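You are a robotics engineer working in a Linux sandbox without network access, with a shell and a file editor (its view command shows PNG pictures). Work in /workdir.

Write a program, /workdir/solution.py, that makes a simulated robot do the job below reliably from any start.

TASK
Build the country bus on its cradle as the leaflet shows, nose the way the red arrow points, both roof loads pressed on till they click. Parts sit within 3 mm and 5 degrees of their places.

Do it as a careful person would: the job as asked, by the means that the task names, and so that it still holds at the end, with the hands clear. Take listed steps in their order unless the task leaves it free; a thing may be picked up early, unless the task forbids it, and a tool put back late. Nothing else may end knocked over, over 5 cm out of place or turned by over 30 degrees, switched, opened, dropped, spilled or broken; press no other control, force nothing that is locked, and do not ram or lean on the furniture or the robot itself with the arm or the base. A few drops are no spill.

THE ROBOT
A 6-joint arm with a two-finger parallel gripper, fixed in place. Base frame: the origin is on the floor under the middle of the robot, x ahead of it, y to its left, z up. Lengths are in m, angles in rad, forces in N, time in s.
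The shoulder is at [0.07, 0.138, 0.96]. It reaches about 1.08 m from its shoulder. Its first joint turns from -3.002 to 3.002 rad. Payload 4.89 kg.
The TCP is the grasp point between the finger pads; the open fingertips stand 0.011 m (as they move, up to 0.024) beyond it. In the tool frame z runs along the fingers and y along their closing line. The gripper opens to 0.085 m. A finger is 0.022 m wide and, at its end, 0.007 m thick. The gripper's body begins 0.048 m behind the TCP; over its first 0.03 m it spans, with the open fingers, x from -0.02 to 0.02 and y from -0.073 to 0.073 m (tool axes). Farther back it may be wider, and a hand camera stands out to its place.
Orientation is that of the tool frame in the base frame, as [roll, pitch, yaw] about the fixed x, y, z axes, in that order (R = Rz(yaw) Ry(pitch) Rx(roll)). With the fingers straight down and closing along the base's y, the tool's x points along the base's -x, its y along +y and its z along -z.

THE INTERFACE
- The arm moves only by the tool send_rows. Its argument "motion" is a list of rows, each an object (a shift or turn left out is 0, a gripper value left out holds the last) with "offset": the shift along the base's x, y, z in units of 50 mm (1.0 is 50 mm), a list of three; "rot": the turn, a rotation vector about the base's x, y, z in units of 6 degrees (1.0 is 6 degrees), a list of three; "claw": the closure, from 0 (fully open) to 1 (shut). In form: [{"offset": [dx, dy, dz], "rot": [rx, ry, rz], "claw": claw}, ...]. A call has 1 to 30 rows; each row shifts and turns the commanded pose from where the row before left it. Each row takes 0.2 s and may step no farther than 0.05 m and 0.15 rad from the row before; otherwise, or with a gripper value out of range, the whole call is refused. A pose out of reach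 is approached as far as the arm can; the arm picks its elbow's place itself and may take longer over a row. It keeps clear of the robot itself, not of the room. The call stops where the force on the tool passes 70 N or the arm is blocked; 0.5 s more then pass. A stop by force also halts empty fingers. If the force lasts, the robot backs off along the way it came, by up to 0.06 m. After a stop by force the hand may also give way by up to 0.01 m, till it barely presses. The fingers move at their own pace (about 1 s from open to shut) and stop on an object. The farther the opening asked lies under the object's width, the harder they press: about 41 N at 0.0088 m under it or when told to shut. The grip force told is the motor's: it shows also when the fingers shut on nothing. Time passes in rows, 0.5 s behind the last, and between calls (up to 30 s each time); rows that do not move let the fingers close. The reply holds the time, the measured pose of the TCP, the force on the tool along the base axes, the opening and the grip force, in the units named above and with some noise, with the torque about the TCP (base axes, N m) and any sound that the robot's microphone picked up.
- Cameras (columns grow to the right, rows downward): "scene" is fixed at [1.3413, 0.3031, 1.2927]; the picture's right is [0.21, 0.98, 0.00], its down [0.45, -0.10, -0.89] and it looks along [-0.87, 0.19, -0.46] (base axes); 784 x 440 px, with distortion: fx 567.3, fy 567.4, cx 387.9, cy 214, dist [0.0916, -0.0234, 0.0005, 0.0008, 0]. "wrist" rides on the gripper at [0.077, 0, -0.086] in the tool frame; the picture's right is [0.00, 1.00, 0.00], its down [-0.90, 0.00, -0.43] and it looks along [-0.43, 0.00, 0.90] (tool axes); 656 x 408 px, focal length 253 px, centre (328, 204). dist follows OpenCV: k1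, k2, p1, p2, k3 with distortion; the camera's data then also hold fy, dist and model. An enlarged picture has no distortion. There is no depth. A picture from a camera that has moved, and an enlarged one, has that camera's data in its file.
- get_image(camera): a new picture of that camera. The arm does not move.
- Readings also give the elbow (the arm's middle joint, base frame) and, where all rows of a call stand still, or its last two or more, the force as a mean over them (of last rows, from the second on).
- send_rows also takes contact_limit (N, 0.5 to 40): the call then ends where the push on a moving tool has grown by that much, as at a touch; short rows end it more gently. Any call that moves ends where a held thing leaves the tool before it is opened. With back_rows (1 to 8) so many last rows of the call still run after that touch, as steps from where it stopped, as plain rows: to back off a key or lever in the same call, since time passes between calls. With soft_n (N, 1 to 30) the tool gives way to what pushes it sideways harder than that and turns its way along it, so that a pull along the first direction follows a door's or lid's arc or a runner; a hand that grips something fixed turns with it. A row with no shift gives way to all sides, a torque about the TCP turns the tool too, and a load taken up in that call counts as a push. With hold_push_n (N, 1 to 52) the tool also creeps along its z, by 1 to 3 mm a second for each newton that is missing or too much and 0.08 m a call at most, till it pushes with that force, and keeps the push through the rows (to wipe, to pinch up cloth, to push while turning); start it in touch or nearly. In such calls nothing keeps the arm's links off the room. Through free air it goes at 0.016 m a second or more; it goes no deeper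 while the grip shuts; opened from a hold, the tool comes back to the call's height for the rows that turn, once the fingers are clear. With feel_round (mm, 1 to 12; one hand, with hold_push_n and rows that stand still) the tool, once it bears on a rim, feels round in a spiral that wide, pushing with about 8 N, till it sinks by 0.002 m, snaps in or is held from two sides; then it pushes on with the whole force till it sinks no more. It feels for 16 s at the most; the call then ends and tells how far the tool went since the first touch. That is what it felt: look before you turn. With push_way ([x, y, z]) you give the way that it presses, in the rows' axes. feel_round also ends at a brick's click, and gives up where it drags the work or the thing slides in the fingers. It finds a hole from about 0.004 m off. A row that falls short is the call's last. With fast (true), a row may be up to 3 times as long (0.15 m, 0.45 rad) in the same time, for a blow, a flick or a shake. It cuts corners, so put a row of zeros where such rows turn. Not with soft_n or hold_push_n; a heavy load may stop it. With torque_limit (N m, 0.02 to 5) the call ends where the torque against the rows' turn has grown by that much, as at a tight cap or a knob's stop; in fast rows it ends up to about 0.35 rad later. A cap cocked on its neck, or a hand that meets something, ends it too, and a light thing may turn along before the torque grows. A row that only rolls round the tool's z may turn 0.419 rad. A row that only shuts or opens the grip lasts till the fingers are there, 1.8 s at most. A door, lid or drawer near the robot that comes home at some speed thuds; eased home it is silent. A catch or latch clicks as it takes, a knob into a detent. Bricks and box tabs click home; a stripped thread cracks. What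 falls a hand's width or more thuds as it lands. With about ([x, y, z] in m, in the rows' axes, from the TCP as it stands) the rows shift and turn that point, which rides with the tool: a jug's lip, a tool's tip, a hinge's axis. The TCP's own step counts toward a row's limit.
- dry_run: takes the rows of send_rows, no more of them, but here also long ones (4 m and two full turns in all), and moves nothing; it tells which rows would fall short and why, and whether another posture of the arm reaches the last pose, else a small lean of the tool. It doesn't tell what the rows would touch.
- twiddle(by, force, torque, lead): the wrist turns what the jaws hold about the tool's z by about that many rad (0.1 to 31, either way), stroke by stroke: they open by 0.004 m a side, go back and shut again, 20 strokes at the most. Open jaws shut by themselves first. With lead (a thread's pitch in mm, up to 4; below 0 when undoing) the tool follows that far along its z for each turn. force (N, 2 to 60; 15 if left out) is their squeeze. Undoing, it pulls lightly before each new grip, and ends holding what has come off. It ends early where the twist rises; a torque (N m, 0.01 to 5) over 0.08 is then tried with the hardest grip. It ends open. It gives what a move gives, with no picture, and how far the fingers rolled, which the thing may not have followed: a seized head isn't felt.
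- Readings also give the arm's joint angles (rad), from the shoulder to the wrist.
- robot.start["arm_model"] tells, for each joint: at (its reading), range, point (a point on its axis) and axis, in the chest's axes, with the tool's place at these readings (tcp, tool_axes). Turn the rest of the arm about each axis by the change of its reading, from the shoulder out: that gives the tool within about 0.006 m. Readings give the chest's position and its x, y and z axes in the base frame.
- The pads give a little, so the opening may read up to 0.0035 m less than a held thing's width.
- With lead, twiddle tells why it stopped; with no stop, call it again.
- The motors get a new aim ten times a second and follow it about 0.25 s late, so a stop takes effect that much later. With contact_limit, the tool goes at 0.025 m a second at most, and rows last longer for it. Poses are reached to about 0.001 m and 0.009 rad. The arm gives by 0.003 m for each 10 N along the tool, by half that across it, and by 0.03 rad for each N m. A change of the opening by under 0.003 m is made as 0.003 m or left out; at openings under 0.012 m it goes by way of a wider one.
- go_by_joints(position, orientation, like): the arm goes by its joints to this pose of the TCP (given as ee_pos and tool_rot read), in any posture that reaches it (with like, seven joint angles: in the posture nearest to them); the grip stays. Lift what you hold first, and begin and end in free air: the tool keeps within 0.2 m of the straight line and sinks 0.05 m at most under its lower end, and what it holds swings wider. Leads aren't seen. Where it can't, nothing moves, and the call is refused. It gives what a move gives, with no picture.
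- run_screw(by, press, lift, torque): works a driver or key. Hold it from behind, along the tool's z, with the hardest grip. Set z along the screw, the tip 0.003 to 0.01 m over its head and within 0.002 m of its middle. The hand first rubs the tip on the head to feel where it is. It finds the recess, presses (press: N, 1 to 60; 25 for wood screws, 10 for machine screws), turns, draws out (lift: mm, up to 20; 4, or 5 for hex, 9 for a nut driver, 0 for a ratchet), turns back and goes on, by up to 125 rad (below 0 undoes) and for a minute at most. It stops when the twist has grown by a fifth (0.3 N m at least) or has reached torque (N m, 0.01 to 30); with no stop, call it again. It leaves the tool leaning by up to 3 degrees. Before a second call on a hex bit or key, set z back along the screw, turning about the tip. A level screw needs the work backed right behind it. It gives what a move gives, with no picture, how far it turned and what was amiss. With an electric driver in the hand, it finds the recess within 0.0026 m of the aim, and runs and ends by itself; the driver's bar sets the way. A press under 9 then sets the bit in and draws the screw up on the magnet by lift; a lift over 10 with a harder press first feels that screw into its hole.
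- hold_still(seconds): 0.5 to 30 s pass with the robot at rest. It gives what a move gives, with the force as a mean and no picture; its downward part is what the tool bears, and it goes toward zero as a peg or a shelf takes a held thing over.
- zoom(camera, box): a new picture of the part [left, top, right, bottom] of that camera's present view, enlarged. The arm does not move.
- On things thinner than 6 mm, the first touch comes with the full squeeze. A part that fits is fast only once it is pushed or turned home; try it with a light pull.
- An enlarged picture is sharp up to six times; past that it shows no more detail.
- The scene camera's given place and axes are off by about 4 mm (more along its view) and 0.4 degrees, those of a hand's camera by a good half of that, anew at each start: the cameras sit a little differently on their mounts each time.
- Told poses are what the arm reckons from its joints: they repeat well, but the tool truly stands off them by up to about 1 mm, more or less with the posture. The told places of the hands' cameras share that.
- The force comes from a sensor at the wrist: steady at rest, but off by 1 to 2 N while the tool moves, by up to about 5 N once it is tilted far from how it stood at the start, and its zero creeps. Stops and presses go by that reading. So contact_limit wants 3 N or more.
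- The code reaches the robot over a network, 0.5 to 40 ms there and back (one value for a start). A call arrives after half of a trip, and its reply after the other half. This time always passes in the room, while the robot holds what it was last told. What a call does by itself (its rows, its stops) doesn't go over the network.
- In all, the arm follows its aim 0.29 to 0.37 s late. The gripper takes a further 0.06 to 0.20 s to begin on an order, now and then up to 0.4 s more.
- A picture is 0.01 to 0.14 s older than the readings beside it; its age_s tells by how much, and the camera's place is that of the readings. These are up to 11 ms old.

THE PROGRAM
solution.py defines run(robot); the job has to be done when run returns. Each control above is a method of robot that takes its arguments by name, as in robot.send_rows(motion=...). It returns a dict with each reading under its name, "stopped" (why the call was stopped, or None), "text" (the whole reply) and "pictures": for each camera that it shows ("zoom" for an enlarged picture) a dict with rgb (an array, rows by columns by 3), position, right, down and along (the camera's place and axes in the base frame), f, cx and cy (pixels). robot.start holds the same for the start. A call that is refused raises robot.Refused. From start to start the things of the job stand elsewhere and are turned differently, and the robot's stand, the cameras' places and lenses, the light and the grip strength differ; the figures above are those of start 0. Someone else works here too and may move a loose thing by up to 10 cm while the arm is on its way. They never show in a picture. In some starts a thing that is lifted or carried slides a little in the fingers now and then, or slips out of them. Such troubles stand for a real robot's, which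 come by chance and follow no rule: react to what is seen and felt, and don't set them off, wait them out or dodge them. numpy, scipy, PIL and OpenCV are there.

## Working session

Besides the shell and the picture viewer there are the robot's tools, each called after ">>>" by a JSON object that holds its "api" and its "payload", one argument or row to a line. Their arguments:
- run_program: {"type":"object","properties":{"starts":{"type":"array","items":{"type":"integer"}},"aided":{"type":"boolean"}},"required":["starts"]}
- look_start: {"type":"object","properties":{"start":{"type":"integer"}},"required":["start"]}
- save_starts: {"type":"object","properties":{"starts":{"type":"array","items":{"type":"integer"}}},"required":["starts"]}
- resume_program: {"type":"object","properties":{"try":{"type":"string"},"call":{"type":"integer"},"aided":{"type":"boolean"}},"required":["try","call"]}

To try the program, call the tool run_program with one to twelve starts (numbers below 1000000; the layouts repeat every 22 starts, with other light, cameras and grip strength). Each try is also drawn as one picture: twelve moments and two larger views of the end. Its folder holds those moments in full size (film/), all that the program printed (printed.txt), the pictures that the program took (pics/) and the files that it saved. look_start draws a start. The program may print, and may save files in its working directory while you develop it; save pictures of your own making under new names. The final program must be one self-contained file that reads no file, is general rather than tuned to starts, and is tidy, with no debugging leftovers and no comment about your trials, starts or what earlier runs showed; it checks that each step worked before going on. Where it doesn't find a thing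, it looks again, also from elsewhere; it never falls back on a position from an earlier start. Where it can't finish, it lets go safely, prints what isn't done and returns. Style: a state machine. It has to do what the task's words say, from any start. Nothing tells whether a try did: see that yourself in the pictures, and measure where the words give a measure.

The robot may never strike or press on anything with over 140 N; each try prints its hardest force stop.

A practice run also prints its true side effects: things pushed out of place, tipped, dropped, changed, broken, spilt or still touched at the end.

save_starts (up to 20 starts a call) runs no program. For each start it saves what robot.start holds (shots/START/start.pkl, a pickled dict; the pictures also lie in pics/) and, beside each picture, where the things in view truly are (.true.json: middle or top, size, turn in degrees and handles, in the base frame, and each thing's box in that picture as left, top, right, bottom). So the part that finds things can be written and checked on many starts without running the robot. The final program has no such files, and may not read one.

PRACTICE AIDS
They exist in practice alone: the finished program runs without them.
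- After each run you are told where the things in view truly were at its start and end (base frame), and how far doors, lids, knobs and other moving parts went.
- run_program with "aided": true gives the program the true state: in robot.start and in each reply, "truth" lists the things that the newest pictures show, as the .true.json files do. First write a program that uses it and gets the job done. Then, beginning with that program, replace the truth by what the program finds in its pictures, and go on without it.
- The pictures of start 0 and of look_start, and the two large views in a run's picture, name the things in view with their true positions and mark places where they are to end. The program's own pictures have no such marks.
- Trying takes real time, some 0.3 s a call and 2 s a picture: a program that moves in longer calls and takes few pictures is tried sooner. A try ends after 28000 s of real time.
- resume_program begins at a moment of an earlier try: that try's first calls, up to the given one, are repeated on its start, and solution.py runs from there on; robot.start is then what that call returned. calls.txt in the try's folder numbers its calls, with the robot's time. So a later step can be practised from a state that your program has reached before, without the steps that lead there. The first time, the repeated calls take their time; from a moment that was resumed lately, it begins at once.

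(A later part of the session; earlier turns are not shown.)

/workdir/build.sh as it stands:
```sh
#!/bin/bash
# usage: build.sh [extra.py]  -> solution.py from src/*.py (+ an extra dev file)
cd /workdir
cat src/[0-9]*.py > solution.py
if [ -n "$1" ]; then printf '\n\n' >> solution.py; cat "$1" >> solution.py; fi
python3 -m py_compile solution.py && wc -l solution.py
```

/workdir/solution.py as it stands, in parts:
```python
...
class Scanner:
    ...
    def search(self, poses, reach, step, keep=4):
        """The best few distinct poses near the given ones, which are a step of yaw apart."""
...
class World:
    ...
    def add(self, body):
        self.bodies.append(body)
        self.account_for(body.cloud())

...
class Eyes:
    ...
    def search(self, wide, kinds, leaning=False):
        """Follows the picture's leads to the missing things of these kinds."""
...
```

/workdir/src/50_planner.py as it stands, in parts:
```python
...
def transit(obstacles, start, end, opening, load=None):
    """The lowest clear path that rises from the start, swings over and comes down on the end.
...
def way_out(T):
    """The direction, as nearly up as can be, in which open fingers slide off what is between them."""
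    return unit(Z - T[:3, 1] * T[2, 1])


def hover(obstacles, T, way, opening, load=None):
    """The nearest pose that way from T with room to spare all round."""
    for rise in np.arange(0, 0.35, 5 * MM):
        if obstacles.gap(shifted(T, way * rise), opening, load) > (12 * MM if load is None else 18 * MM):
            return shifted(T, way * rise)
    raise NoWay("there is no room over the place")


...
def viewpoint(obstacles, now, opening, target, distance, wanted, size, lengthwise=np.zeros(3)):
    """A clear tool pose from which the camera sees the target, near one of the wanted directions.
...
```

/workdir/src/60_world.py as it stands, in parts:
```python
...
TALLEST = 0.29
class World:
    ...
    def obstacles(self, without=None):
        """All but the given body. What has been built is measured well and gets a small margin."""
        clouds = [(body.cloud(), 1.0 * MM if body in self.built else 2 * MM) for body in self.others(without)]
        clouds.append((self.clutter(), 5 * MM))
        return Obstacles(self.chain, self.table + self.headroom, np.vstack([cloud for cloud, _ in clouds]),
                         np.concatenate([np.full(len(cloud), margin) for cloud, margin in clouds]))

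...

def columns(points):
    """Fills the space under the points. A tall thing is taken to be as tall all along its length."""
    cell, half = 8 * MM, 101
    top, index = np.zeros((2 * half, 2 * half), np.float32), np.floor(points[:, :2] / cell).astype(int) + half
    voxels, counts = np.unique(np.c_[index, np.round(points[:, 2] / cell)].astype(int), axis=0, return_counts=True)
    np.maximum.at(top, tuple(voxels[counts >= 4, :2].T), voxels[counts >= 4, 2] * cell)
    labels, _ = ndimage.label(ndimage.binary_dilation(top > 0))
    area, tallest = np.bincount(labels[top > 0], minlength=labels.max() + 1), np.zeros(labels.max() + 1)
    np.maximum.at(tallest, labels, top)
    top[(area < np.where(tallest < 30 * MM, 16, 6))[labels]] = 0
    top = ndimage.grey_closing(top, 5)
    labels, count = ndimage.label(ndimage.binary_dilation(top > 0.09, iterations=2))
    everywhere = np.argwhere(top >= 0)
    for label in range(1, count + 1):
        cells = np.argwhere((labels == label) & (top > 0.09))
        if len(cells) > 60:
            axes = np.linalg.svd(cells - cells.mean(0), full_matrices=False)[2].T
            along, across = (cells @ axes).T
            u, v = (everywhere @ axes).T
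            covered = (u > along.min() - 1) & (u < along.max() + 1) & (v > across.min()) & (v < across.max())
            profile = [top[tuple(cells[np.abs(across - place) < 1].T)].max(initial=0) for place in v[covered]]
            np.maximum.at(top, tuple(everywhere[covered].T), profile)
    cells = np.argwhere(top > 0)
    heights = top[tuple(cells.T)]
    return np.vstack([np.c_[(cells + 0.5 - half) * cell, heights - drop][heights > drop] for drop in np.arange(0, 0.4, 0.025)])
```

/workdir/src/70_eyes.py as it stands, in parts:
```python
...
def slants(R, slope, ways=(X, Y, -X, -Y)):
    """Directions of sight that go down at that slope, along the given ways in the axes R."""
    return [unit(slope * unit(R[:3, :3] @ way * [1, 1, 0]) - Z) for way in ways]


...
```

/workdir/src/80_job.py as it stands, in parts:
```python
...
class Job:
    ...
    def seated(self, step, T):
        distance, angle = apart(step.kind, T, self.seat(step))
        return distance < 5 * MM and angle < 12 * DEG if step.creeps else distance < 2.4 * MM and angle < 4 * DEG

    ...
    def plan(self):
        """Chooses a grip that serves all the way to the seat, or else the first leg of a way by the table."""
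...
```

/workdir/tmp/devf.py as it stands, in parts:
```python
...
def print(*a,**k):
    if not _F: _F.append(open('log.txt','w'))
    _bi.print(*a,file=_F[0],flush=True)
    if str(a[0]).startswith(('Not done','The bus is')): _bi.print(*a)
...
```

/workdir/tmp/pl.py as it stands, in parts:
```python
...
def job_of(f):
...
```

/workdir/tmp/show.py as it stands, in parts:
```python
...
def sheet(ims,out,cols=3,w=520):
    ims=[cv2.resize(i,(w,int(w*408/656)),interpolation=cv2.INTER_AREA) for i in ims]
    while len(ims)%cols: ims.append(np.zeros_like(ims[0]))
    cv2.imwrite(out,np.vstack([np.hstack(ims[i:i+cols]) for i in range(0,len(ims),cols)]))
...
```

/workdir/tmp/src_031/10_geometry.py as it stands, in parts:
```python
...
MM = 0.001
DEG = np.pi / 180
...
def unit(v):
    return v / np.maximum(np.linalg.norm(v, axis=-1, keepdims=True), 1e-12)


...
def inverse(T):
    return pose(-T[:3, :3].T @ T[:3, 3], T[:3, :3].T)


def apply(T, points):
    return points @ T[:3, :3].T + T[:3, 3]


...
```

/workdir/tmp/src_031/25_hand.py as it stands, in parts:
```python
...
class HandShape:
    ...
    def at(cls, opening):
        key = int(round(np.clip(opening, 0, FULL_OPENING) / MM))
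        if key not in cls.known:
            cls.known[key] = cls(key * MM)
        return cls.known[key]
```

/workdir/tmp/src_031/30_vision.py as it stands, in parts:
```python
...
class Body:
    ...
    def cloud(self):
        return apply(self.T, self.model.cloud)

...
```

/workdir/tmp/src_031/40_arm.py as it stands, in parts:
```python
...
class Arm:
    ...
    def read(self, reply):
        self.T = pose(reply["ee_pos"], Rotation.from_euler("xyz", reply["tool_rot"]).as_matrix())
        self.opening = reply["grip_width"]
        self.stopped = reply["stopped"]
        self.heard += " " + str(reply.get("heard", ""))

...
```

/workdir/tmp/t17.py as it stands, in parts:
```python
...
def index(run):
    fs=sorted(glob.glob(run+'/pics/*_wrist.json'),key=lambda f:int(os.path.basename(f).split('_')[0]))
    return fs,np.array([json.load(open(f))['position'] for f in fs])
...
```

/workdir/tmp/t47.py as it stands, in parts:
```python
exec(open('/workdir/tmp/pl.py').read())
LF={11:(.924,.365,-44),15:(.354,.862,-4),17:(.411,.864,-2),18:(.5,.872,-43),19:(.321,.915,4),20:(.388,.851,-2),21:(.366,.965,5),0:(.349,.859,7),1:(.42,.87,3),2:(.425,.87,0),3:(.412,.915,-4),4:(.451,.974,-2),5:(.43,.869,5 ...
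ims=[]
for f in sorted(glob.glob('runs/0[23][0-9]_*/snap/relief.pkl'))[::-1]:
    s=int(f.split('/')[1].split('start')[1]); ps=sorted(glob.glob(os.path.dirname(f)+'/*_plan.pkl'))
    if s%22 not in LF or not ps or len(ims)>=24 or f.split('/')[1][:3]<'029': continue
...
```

View /workdir/tmp/a.png

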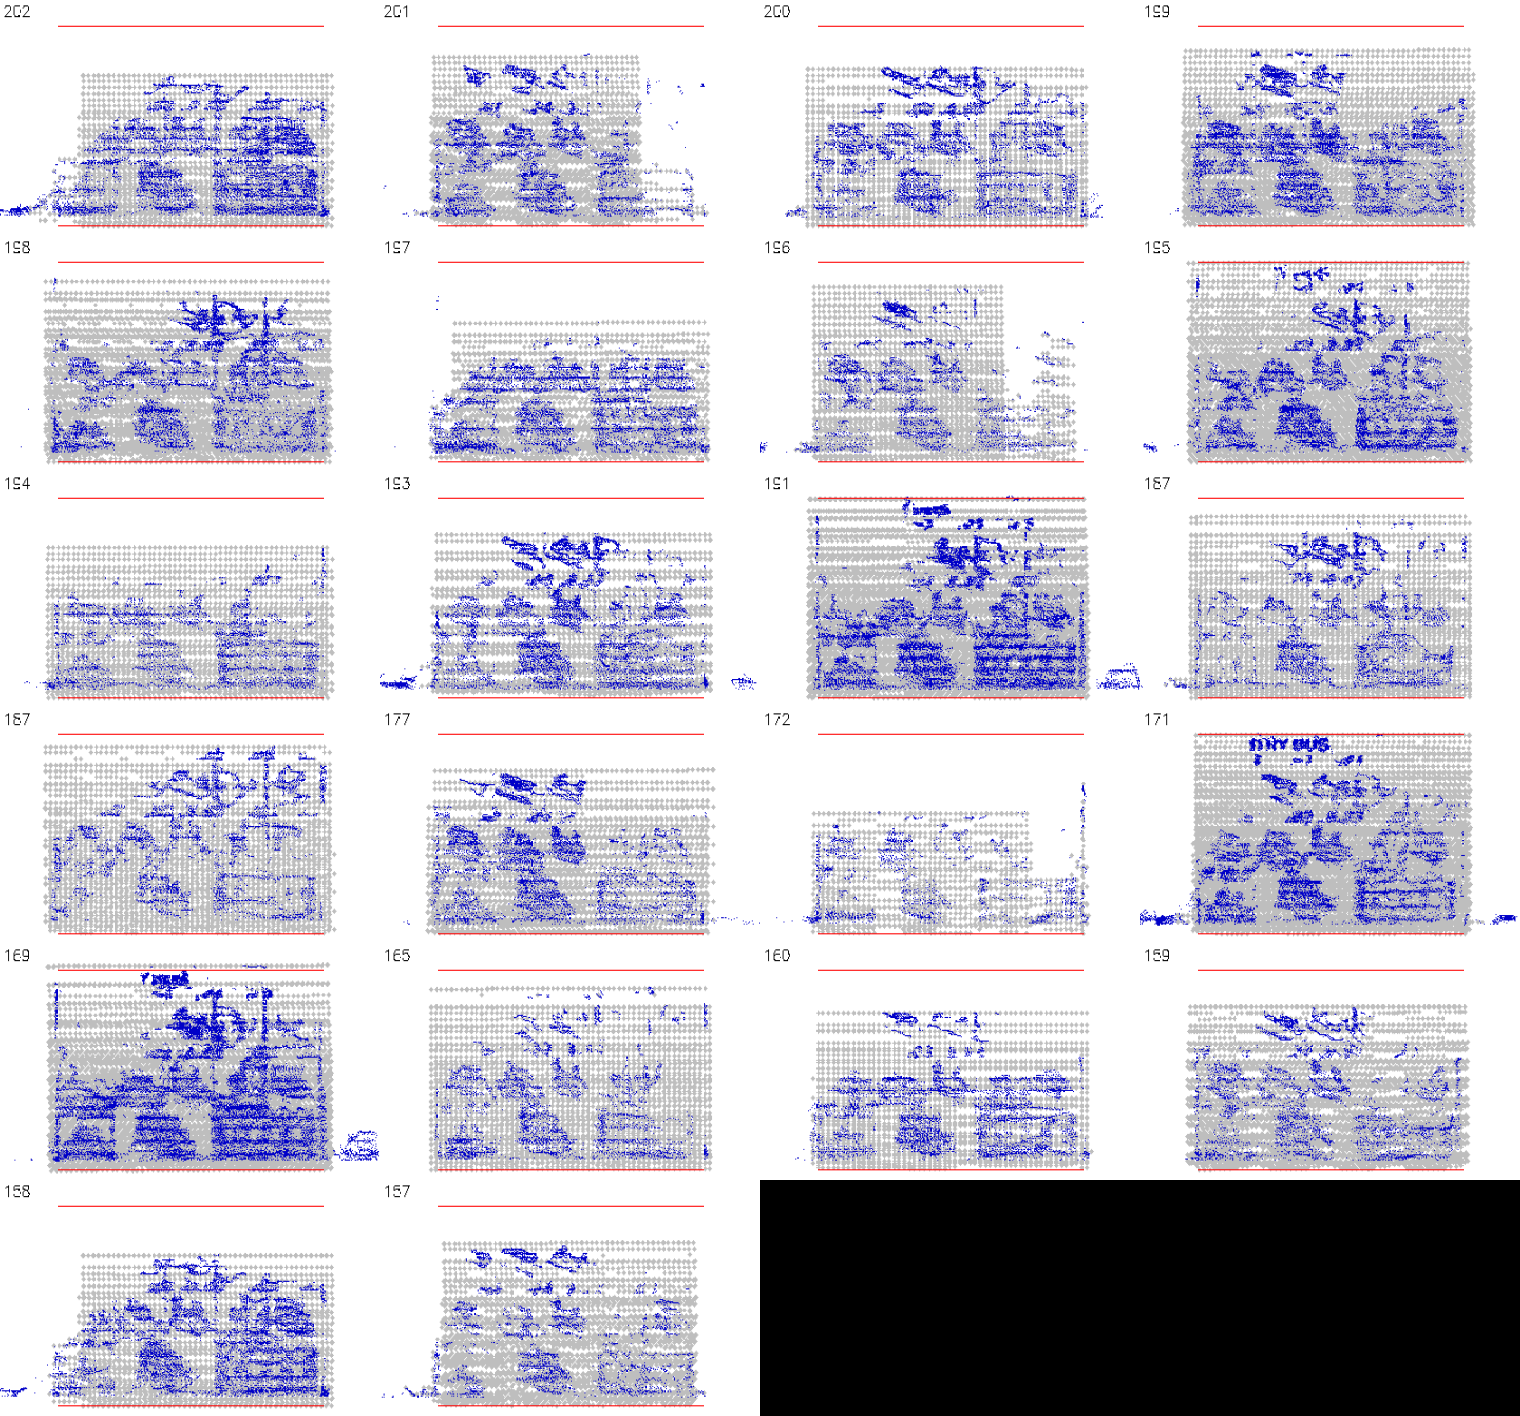

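```bash
cd /workdir && rm -rf tmp/src_034 && cp -r src tmp/src_034 && python3 - <<'EOF'
p='src/60_world.py'; s=open(p).read()
a=s.index('def columns(points):')
s=s[:a]+'''def whole_board(points, part):
    """If the part is flat and steep, points all over its plane: as far along as the others go on, and as tall as can be."""
    flat = part
    for tolerance in (40 * MM, 20 * MM, 10 * MM, 6 * MM):
        middle, normal = flat.mean(0), np.linalg.eigh(np.cov(flat.T))[1][:, 0]
        flat = part[np.abs((part - middle) @ normal) < tolerance]
        if len(flat) < len(part) / 2:
            return part[:0]
    if abs(normal[2]) > 0.8:
        return part[:0]
    along, step = unit(np.cross(Z, normal)), 4 * MM
    up, on = np.cross(normal, along), (np.abs((points - middle) @ normal) < 6 * MM) & (points[:, 2] > 25 * MM)
    places, counts = np.unique(np.round((points[on] - middle) @ along / step), return_counts=True)
    places = places[counts >= np.median(counts) / 10] * step
    stretch = min(np.split(places, np.flatnonzero(np.diff(places) > 60 * MM) + 1), key=lambda run: np.abs(run).min())
    grid = itertools.product(np.arange(stretch[0], stretch[-1] + step, step), np.arange(0, TALLEST, step) - middle[2])
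    return middle + np.array(list(grid)) @ [along, up / up[2]]


def columns(points):
    """Fills the space under the points, without specks, and with the whole of each board that shows in part."""
    cell, half = 8 * MM, 101

    def cells_of(places):
        return (np.floor(places[:, :2] / cell).astype(int) + half).clip(0, 2 * half - 1)

    top = np.zeros((2 * half, 2 * half), np.float32)
    voxels, counts = np.unique(np.c_[cells_of(points), np.round(points[:, 2] / cell)].astype(int), axis=0, return_counts=True)
    np.maximum.at(top, tuple(voxels[counts >= 4, :2].T), voxels[counts >= 4, 2] * cell)
    labels, _ = ndimage.label(ndimage.binary_dilation(top > 0))
    area, tallest = np.bincount(labels[top > 0], minlength=labels.max() + 1), np.zeros(labels.max() + 1)
    np.maximum.at(tallest, labels, top)
    top[(area < np.where(tallest < 30 * MM, 16, 6))[labels]] = 0
    top = ndimage.grey_closing(top, 5)
    labels, _ = ndimage.label(ndimage.binary_dilation(top > 0.09, iterations=2))
    for label in np.flatnonzero(np.bincount(labels[top > 0.09], minlength=1) > 60):
        board = whole_board(points, points[labels[tuple(cells_of(points).T)] == label])
        np.maximum.at(top, tuple(cells_of(board).T), board[:, 2])
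    cells = np.argwhere(top > 0)
    heights = top[tuple(cells.T)]
    return np.vstack([np.c_[(cells + 0.5 - half) * cell, heights - drop][heights > drop] for drop in np.arange(0, 0.4, 0.025)])
'''
open(p,'w').write(s)
EOF
cat > tmp/t48.py <<'EOF'
exec(open('/workdir/tmp/pl.py').read())
new=columns
src=open('tmp/src_034/60_world.py').read(); ns=dict(globals()); exec(src[src.index('def columns(points):'):],ns); old=ns['columns']
ims=[]; wb=whole_board
def whole_board(points,part):
    r=wb(points,part)
    if len(r):
        n=np.linalg.eigh(np.cov(r.T))[1][:,0]; al=unit(np.cross(Z,n)); u=r@al
        info.append('L%3.0f slope%2.0f x%.2f'%(np.ptp(u)*1e3,np.arccos(abs(n[2]))/DEG,r[:,0].mean()))
    else: info.append('NONE(%d pts at %.2f %.2f h%.2f)'%(len(part),*part[:,:2].mean(0),part[:,2].max()))
    return r
fs=sorted(glob.glob('runs/0[23][0-9]_*/snap/relief.pkl'))[::-1]
for f in fs:
    ps=sorted(glob.glob(os.path.dirname(f)+'/*_plan.pkl'))
    if not ps: continue
    try: j=job_of(ps[0])
    except Exception as e: continue
    w=j.world; info=[]
    strange=cKDTree(w.ground[:,:2]).query(w.relief[:,:2],distance_upper_bound=.02)[0]>18*MM
    loc=apply(inverse(w.cradle.T),w.relief[strange]); t=time.time(); a=new(loc); t=time.time()-t; b=old(loc)
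    lost=(cKDTree(a).query(b)[0]>15*MM); lb=b[lost]
    print(f.split('/')[1],'%.2fs'%t,info,'lost',lost.sum(),lb.mean(0).round(2) if lost.sum()>20 else '')
    if len(ims)<24:
        S=280; im=np.full((250,450,3),255,np.uint8); px=lambda p:(int((p[0]+.8)*S),int((.55-p[1])*S))
        for p in a[np.argsort(a[:,2])][::2]: cv2.circle(im,px(p),1,(255-int(p[2]*800),)*2+(255,),-1) if p[2]>.09 else cv2.circle(im,px(p),1,(200,200,200),-1)
        for p in loc[loc[:,2]>.025][::10]: cv2.circle(im,px(p),0,(200,0,0),-1)
        for bd in w.bodies:
            for p in apply(inverse(w.cradle.T),bd.cloud()[::20]): cv2.circle(im,px(p),0,(0,150,0),-1)
        cv2.putText(im,f.split('/')[1],(3,240),0,.5,(0,0,0),1); ims.append(im)
sheet(ims,'/workdir/tmp/a.png',4,400)
EOF
OMP_NUM_THREADS=1 timeout 560 python3 tmp/t48.py | cut -c1-150
```

```text
034_start202 0.04s ['L432 slope60 x0.02'] lost 54 [0.02 0.26 0.16]
034_start201 0.03s ['L320 slope61 x-0.61', 'L428 slope61 x0.08'] lost 22 [-0.27  0.27  0.15]
034_start200 0.04s ['L312 slope60 x-0.61', 'L428 slope60 x0.04'] lost 138 [-0.05  0.26  0.15]
034_start199 0.04s ['L292 slope60 x-0.61', 'L436 slope60 x0.09'] lost 45 [0.29 0.28 0.17]
034_start198 0.03s ['L432 slope60 x-0.03'] lost 97 [-0.19  0.24  0.16]
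034_start197 0.03s ['L280 slope60 x-0.61', 'L432 slope60 x-0.02'] lost 23 [-0.1   0.24  0.14]
034_start196 0.02s ['L408 slope60 x0.05'] lost 92 [-0.1   0.26  0.18]
034_start195 0.05s ['L296 slope60 x-0.60', 'L424 slope60 x-0.01'] lost 92 [-0.17  0.27  0.19]
034_start194 0.02s ['L424 slope60 x-0.09'] lost 71 [-0.27  0.27  0.14]
034_start193 0.04s ['L336 slope62 x-0.63', 'L432 slope60 x0.03'] lost 165 [-0.1   0.26  0.16]
034_start191 0.06s ['L300 slope60 x-0.62', 'L432 slope60 x-0.03'] lost 1492 [-0.05  0.36  0.14]
034_start187 0.03s ['L292 slope59 x-0.61', 'L436 slope60 x0.02'] lost 284 [-0.12  0.25  0.17]
033_start192 0.03s ['L312 slope61 x-0.63', 'L436 slope60 x0.00'] lost 651 [-0.08  0.27  0.19]
033_start190 0.04s ['L276 slope61 x-0.61', 'L428 slope60 x-0.00'] lost 302 [-0.12  0.24  0.17]
033_start189 0.04s ['L296 slope59 x-0.62', 'L432 slope61 x-0.04'] lost 486 [-0.14  0.25  0.18]
033_start188 0.04s ['L428 slope60 x0.02'] lost 181 [-0.12  0.27  0.17]
033_start187 0.03s ['L432 slope60 x0.01'] lost 840 [-0.09  0.25  0.18]
033_start186 0.04s ['L284 slope60 x-0.61', 'L428 slope61 x0.03'] lost 61 [-0.06  0.25  0.16]
033_start185 0.04s ['L268 slope60 x-0.61', 'L420 slope60 x0.03'] lost 280 [0.16 0.28 0.19]
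033_start177 0.03s ['L412 slope59 x0.08'] lost 614 [0.18 0.25 0.14]
030_start172 0.02s ['L428 slope63 x-0.09'] lost 0 
030_start171 0.05s ['L312 slope61 x-0.60', 'L436 slope59 x0.03'] lost 2853 [0.04 0.39 0.13]
030_start170 0.05s ['L432 slope60 x-0.00'] lost 1789 [-0.02  0.26  0.23]
030_start169 0.07s ['L304 slope61 x-0.60', 'L432 slope61 x-0.03'] lost 422 [-0.24  0.27  0.18]
030_start168 0.03s ['L320 slope60 x-0.64', 'L392 slope60 x-0.01'] lost 375 [-0.11  0.24  0.17]
030_start167 0.04s ['L284 slope60 x-0.63', 'L436 slope60 x-0.04'] lost 449 [-0.15  0.25  0.18]
030_start166 0.05s ['L420 slope60 x0.01'] lost 395 [0.04 0.27 0.13]
030_start165 0.02s ['L432 slope60 x0.02'] lost 475 [-0.09  0.26  0.18]
030_start164 0.04s ['L432 slope60 x0.03'] lost 369 [0.09 0.22 0.12]
030_start163 0.03s ['L428 slope59 x0.03'] lost 0 
030_start162 0.03s ['L424 slope60 x-0.05'] lost 71 [0.06 0.22 0.14]
030_start161 0.04s ['L428 slope60 x-0.02'] lost 189 [-0.15  0.25  0.17]
029_start168 0.04s ['L260 slope61 x-0.60', 'L412 slope61 x-0.01'] lost 253 [-0.12  0.24  0.17]
029_start160 0.03s ['L328 slope60 x-0.63', 'L432 slope61 x0.04'] lost 15 
029_start159 0.03s ['L408 slope60 x0.04'] lost 204 [0.14 0.29 0.16]
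029_start158 0.04s ['L272 slope59 x-0.61', 'L436 slope60 x0.02'] lost 56 [-0.09  0.26  0.14]
029_start157 0.02s ['L320 slope61 x-0.63', 'L408 slope60 x0.07'] lost 124 [0.2  0.25 0.16]
029_start146 0.06s ['L284 slope61 x-0.61', 'L432 slope61 x0.00'] lost 235 [-0.13  0.23  0.16]
028_start146 0.05s ['L276 slope60 x-0.61', 'L428 slope61 x0.00'] lost 233 [-0.11  0.24  0.18]
026_start144 0.03s ['L432 slope60 x0.02'] lost 237 [-0.08  0.27  0.17]
026_start143 0.02s ['L432 slope59 x0.02'] lost 199 [-0.13  0.26  0.17]
026_start142 0.04s ['L428 slope61 x0.03'] lost 97 [-0.07  0.24  0.16]
026_start141 0.04s ['L296 slope60 x-0.61', 'L432 slope60 x0.03'] lost 74 [-0.51  0.27  0.14]
026_start140 0.03s ['L424 slope62 x-0.06'] lost 27 [-0.02  0.23  0.14]
026_start139 0.04s ['L316 slope60 x-0.62', 'L428 slope60 x-0.02'] lost 183 [-0.33  0.26  0.17]
026_start138 0.03s ['L452 slope61 x0.03'] lost 126 [0.17 0.27 0.15]
026_start137 0.03s ['L284 slope60 x-0.60', 'L420 slope60 x0.04'] lost 31 [-0.04  0.27  0.19]
026_start136 0.04s ['L320 slope60 x-0.64', 'L428 slope60 x0.02'] lost 203 [-0.07  0.26  0.14]
026_start135 0.04s ['L336 slope61 x-0.63', 'L420 slope60 x0.07'] lost 114 [0.12 0.26 0.14]
026_start134 0.06s ['L280 slope61 x-0.61', 'L432 slope60 x0.04'] lost 75 [-0.14  0.27  0.16]
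025_start132 0.04s ['L432 slope60 x-0.03'] lost 236 [-0.12  0.24  0.16]
025_start1071 0.03s ['L284 slope60 x-0.60', 'L436 slope60 x-0.03'] lost 267 [-0.16  0.26  0.16]
025_start1062 0.04s ['L292 slope61 x-0.60', 'L436 slope60 x0.05'] lost 203 [-0.04  0.25  0.11]
025_start1061 0.03s ['L424 slope60 x0.04'] lost 15 
025_start1047 0.04s ['L240 slope60 x-0.59', 'L432 slope61 x-0.04'] lost 455 [-0.15  0.25  0.18]
025_start1031 0.03s ['L316 slope61 x-0.64', 'L428 slope60 x-0.01'] lost 283 [-0.12  0.25  0.16]
025_start1013 0.04s ['L436 slope61 x0.09'] lost 617 [0.12 0.29 0.17]
025_start1011 0.06s ['L328 slope60 x-0.64', 'L432 slope61 x-0.02'] lost 156 [-0.07  0.24  0.14]
020_start133 0.05s ['L284 slope60 x-0.61', 'L432 slope59 x0.09'] lost 1621 [0.14 0.27 0.21]
020_start131 0.04s ['L296 slope60 x-0.63', 'L412 slope60 x-0.02'] lost 112 [-0.08  0.24  0.13]
020_start130 0.04s ['L432 slope59 x0.06'] lost 63 [0.2  0.25 0.17]
020_start129 0.04s ['L312 slope59 x-0.62', 'L428 slope59 x-0.01'] lost 110 [-0.23  0.25  0.15]
020_start128 0.02s ['L432 slope60 x-0.10'] lost 7 
020_start127 0.04s ['L420 slope61 x0.02'] lost 1155 [0.02 0.26 0.23]
020_start126 0.05s ['L428 slope59 x0.00'] lost 1028 [-0.07  0.27  0.18]
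```

View /workdir/tmp/a.png

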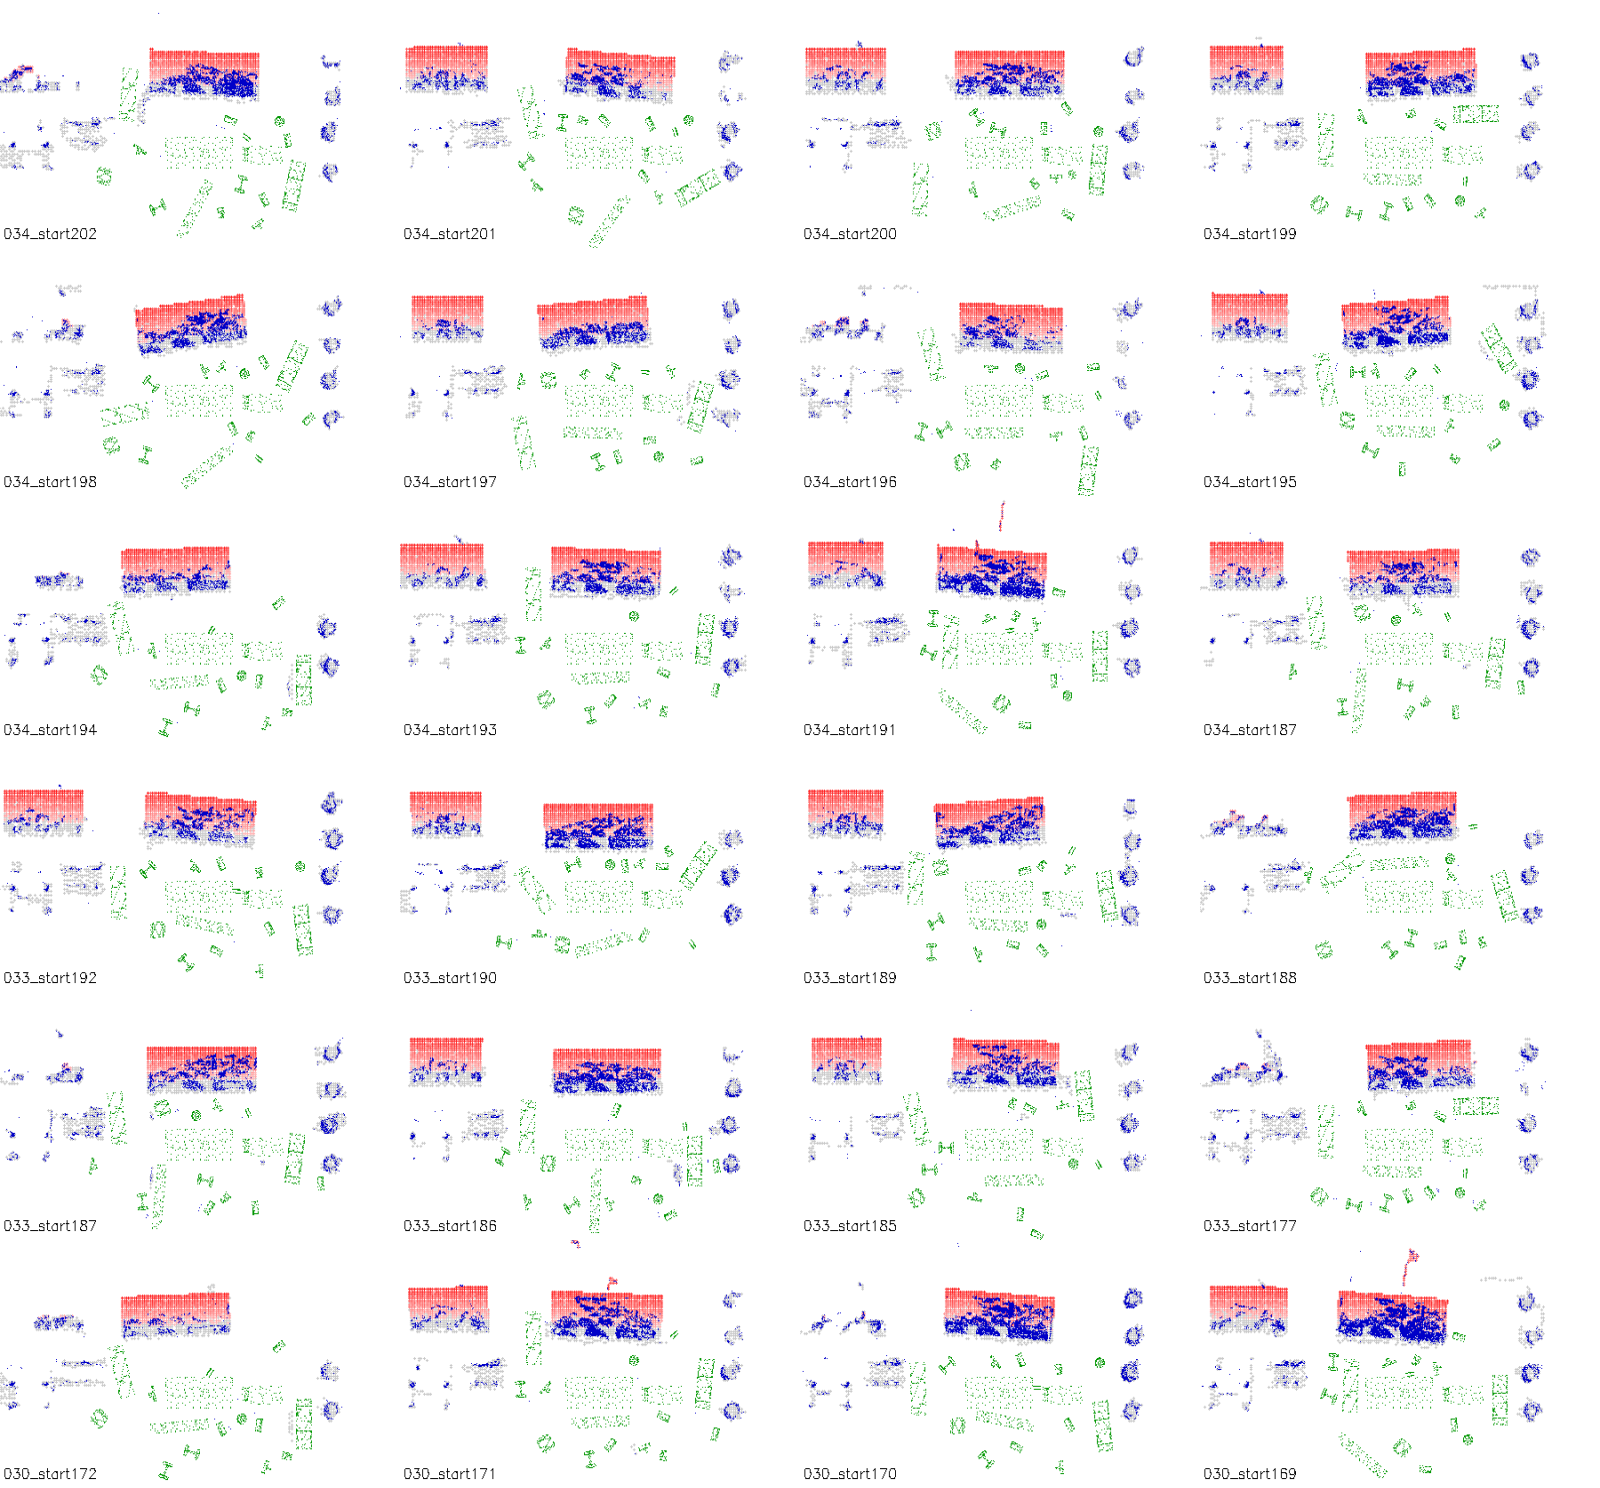

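```bash
cd /workdir && sed -i 's/binary_dilation(top > 0.09, iterations=2))/binary_dilation(top > 0.07, iterations=2))/; s/np.bincount(labels\[top > 0.09\], minlength=1) > 60/np.bincount(labels[top > 0.07], minlength=1) > 30/' src/60_world.py && sed -i "s/info.append('L%3.0f slope%2.0f x%.2f'%(np.ptp(u)\*1e3,np.arccos(abs(n\[2\]))\/DEG,r\[:,0\].mean()))/info.append('L%3.0f s%2.0f %.2f,%.2f'%(np.ptp(u)*1e3,np.arccos(abs(n[2]))\/DEG,r[:,0].mean(),r[:,1].mean()))/; s/,'lost',lost.sum().*$/)/" tmp/t48.py && OMP_NUM_THREADS=1 timeout 560 python3 tmp/t48.py | sed -E "s/0\.[0-9]+s //; s/'L4[0-9]+ s(59|60|61|62|63) -?0\.[01][0-9],0\.[23][0-9]'/BUS/; s/'L[23][0-9]+ s(58|59|60|61|62) -0\.[56][0-9],0\.[23][0-9]'/HOUSE/" | cut -d' ' -f2- | sort | uniq -c | sort -rn | cut -c1-150
```

```text
     47 [HOUSE, BUS]
      4 [BUS]
      1 [HOUSE, BUS, 'NONE(903 pts at 0.51 0.32 h0.07)']
      1 [HOUSE, BUS, 'NONE(270 pts at 0.05 0.48 h0.24)', 'NONE(1096 pts at 0.50 0.32 h0.08)']
      1 [HOUSE, BUS, 'NONE(2026 pts at 0.53 -0.07 h0.07)']
      1 [HOUSE, BUS, 'NONE(2025 pts at 0.51 0.07 h0.08)', 'NONE(1111 pts at 0.52 -0.07 h0.08)']
      1 [HOUSE, BUS, 'NONE(1643 pts at 0.53 -0.06 h0.07)']
      1 [HOUSE, BUS, 'NONE(1638 pts at 0.51 0.07 h0.07)', 'NONE(1341 pts at 0.52 -0.06 h0.07)']
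      1 [HOUSE, BUS, 'NONE(1511 pts at 0.52 -0.07 h0.08)']
      1 [HOUSE, BUS, 'NONE(1444 pts at 0.50 0.07 h0.07)']
      1 [HOUSE, BUS, 'NONE(1080 pts at 0.51 0.32 h0.07)']
      1 [HOUSE, BUS, 'L124 s61 -0.13,0.73', 'NONE(2241 pts at 0.53 0.33 h0.08)']
      1 [HOUSE, 'NONE(467 pts at -0.18 0.68 h0.12)', BUS, 'NONE(1597 pts at 0.52 -0.07 h0.07)']
      1 [HOUSE, 'L392 s60 -0.01,0.25', 'NONE(1617 pts at 0.51 0.07 h0.07)']
      1 ['L192 s60 -0.56,0.29', BUS, 'NONE(1208 pts at 0.50 0.07 h0.07)', 'NONE(1631 pts at 0.52 -0.06 h0.07)']
      1 ['L164 s61 -0.55,0.29', BUS]
```

```bash
cd /workdir && python3 - <<'EOF'
p='src/60_world.py'; s=open(p).read()
s=s.replace('''    labels, _ = ndimage.label(ndimage.binary_dilation(top > 0.07, iterations=2))
    for label in np.flatnonzero(np.bincount(labels[top > 0.07], minlength=1) > 30):
''','''    tall = top > 85 * MM
    labels, _ = ndimage.label(ndimage.binary_dilation(tall, iterations=2))
    for label in np.flatnonzero(np.bincount(labels[tall], minlength=1) > 20):
''')
s=s.replace("    if abs(normal[2]) > 0.8:\n","    if not 0.2 < abs(normal[2]) < 0.8:\n")
s=s.replace('"""If the part is flat and steep, points all over its plane: as far along as the others go on, and as tall as can be."""','"""If the part is flat and leans, points all over its plane: as far along as the others go on, and as tall as can be."""')
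open(p,'w').write(s)
EOF
OMP_NUM_THREADS=1 timeout 560 python3 tmp/t48.py | sed -E "s/0\.[0-9]+s //; s/'L4[0-9]+ s(59|60|61|62|63) -?0\.[01][0-9],0\.[23][0-9]'/BUS/; s/'L[23][0-9]+ s(58|59|60|61|62) -0\.[56][0-9],0\.[23][0-9]'/HOUSE/" | cut -d' ' -f2- | sort | uniq -c | sort -rn | cut -c1-150
```

```text
     49 [HOUSE, BUS]
      7 [BUS]
      2 [HOUSE, 'L340 s61 -0.63,0.29', BUS]
      1 [HOUSE, BUS, 'NONE(270 pts at 0.05 0.48 h0.24)']
      1 [HOUSE, BUS, 'L124 s61 -0.13,0.73']
      1 [HOUSE, 'NONE(380 pts at -0.16 0.68 h0.12)', BUS]
      1 [HOUSE, 'L396 s60 -0.01,0.25']
      1 [HOUSE, 'L324 s58 -0.61,0.30', BUS]
      1 ['L328 s63 -0.63,0.29', 'L292 s71 -0.61,0.28', BUS]
      1 ['L196 s59 -0.56,0.30', BUS]
```

```bash
cd /workdir && cat > tmp/t49.py <<'EOF'
exec(open('/workdir/tmp/pl.py').read())
new=columns
src=open('tmp/src_034/60_world.py').read(); ns=dict(globals()); exec(src[src.index('def columns(points):'):],ns); old=ns['columns']
fs=sorted(glob.glob('runs/03[0-9]_*/snap/*_plan.pkl'))[int(sys.argv[1])::2]; n=0; t0=time.time()
for f in fs:
    if time.time()-t0>520: print('cut'); break
    j=job_of(f); w=j.world; loc=apply(inverse(w.cradle.T),j.body.middle())
    if loc[1]<0.07 or '201/snap/0[5-6]' in f or (('start201' in f) and int(os.path.basename(f)[:4])>470): continue
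    res=[]
    for columns in (old,new):
        w._clutter=None; j.leg=None
        r=j.plan().__name__; b=j.body; s=r
        if j.leg:
            a,g,c=j.leg; s=f'{a.grips.costs[g]+a.best[g]+c.best[g]:.1f}{"S" if j.seated(j.step,c.T) else "T"}'
            try:
                tool,op=a.tool(g); over=hover(w.obstacles(),tool,way_out(tool),op); transit(w.obstacles(),j.arm.T,over,op)
            except NoWay: s+=' NOTRANSIT'
        try: viewpoint(w.obstacles(),j.arm.T,j.arm.opening,b.middle(),.17+.8*b.model.radius,slants(w.cradle.T,.5),b.model.radius+.01)
        except NoWay: s+=' NOVIEW'
        res.append(s)
    n+=1
    if res[0]!=res[1]: print(f[5:],j.body.kind.name,loc[:2].round(2),res,flush=True)
print(n,'checked')
EOF
export OMP_NUM_THREADS=1; (python3 tmp/t49.py 0 > tmp/o0.txt 2>&1 &) ; timeout 560 python3 tmp/t49.py 1 > tmp/o1.txt 2>&1; sleep 12; cat tmp/o0.txt tmp/o1.txt
```

```text
Traceback (most recent call last):
  File "/workdir/tmp/t49.py", line 7, in <module>
    j=job_of(f); w=j.world; loc=apply(inverse(w.cradle.T),j.body.middle())
  File "<string>", line 6, in job_of
FileNotFoundError: [Errno 2] No such file or directory: 'runs/032_start157/snap/relief.pkl'
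030_start165/snap/0221_plan.pkl bonnet [-0.15  0.13] ['0.4S', '0.2S']
Traceback (most recent call last):
  File "/workdir/tmp/t49.py", line 7, in <module>
    j=job_of(f); w=j.world; loc=apply(inverse(w.cradle.T),j.body.middle())
  File "<string>", line 6, in job_of
FileNotFoundError: [Errno 2] No such file or directory: 'runs/032_start157/snap/relief.pkl'
```

```bash
cd /workdir && sed -i "s#runs/03\[0-9\]_#runs/03[34]_#" tmp/t49.py; export OMP_NUM_THREADS=1; (python3 tmp/t49.py 0 > tmp/o0.txt 2>&1 &) ; timeout 560 python3 tmp/t49.py 1 > tmp/o1.txt 2>&1; sleep 12; cat tmp/o0.txt tmp/o1.txt
```

```text
033_start177/snap/0198_plan.pkl bumper [-0.16  0.1 ] ['3.1T', '2.6T']
034_start193/snap/0403_plan.pkl roof [-0.25  0.28] ['4.3S', '4.7S']
034_start202/snap/0379_plan.pkl roof [-0.28  0.21] ['2.2S', '2.7S']
47 checked
033_start177/snap/0259_plan.pkl body [0.31 0.14] ['1.2S', '0.1S']
033_start185/snap/0426_plan.pkl churn [0.05 0.15] ['5.3S', '4.8S']
033_start187/snap/0266_plan.pkl bonnet [-0.15  0.13] ['1.3S', '0.0S']
034_start187/snap/0211_plan.pkl bonnet [-0.15  0.13] ['0.2S', '0.0S']
034_start191/snap/0322_plan.pkl bench [0.25 0.17] ['1.9S', '2.0S']
55 checked
```

```bash
cd /workdir && ./build.sh && rm -rf tmp/src_035 && cp -r src tmp/src_035 && python3 - <<'EOF'
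import ast,re,collections
s=open('/workdir/solution.py').read(); t=ast.parse(s)
print('long lines',[i+1 for i,l in enumerate(s.split('\n')) if len(l)>130])
words=collections.Counter(re.findall(r'[A-Za-z_]\w*',s))
names=set()
for n in ast.walk(t):
    if isinstance(n,(ast.FunctionDef,ast.ClassDef)): names.add(n.name)
    elif isinstance(n,ast.Name) and isinstance(n.ctx,ast.Store): names.add(n.id)
    elif isinstance(n,ast.Attribute) and isinstance(n.ctx,ast.Store): names.add(n.attr)
    elif isinstance(n,ast.alias): names.add((n.asname or n.name).split('.')[0])
print('unused',[n for n in names if words[n]<2])
for f in ast.walk(t):
    if isinstance(f,ast.FunctionDef):
        st={n.id for n in ast.walk(f) if isinstance(n,ast.Name) and isinstance(n.ctx,ast.Store)}; ld={n.id for n in ast.walk(f) if isinstance(n,ast.Name) and isinstance(n.ctx,ast.Load)}
        if st-ld-{'_'}: print(f.name,st-ld-{'_'})
print([l for l in s.split('\n') if re.search(r'open\(|pickle|truth|debug|TODO|start \d|trial|imwrite',l)])
EOF
sed -n 1,30p solution.py
```

```text
2623 solution.py
long lines []
unused ['__post_init__']
['def way_into_the_open(obstacles, tool, cloud, length):', '        shift = way_into_the_open(obstacles, tool, body.cloud(), 40 * MM)']
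"""Builds the toy country bus on its cradle.

Every part has a small solid model. The wrist camera finds the parts by matching these models
to its pictures, a planner picks grips that are clear and in reach at both ends of the carry,
and each part is measured in the hand against its seat before it is pushed home by feel.
The job itself is the state machine in class Job at the end of the file.

Lengths are in m and poses are 4 x 4 matrices; only the models are written in mm.
"""
import contextlib
import copy
import itertools
from dataclasses import dataclass

import cv2
import numpy as np
from scipy import ndimage
from scipy.spatial import ConvexHull, cKDTree
from scipy.spatial.transform import Rotation

MM = 0.001
DEG = np.pi / 180
X, Y, Z = np.eye(3)


# ---------------------------------------------------------------- poses

def unit(v):
    return v / np.maximum(np.linalg.norm(v, axis=-1, keepdims=True), 1e-12)
```

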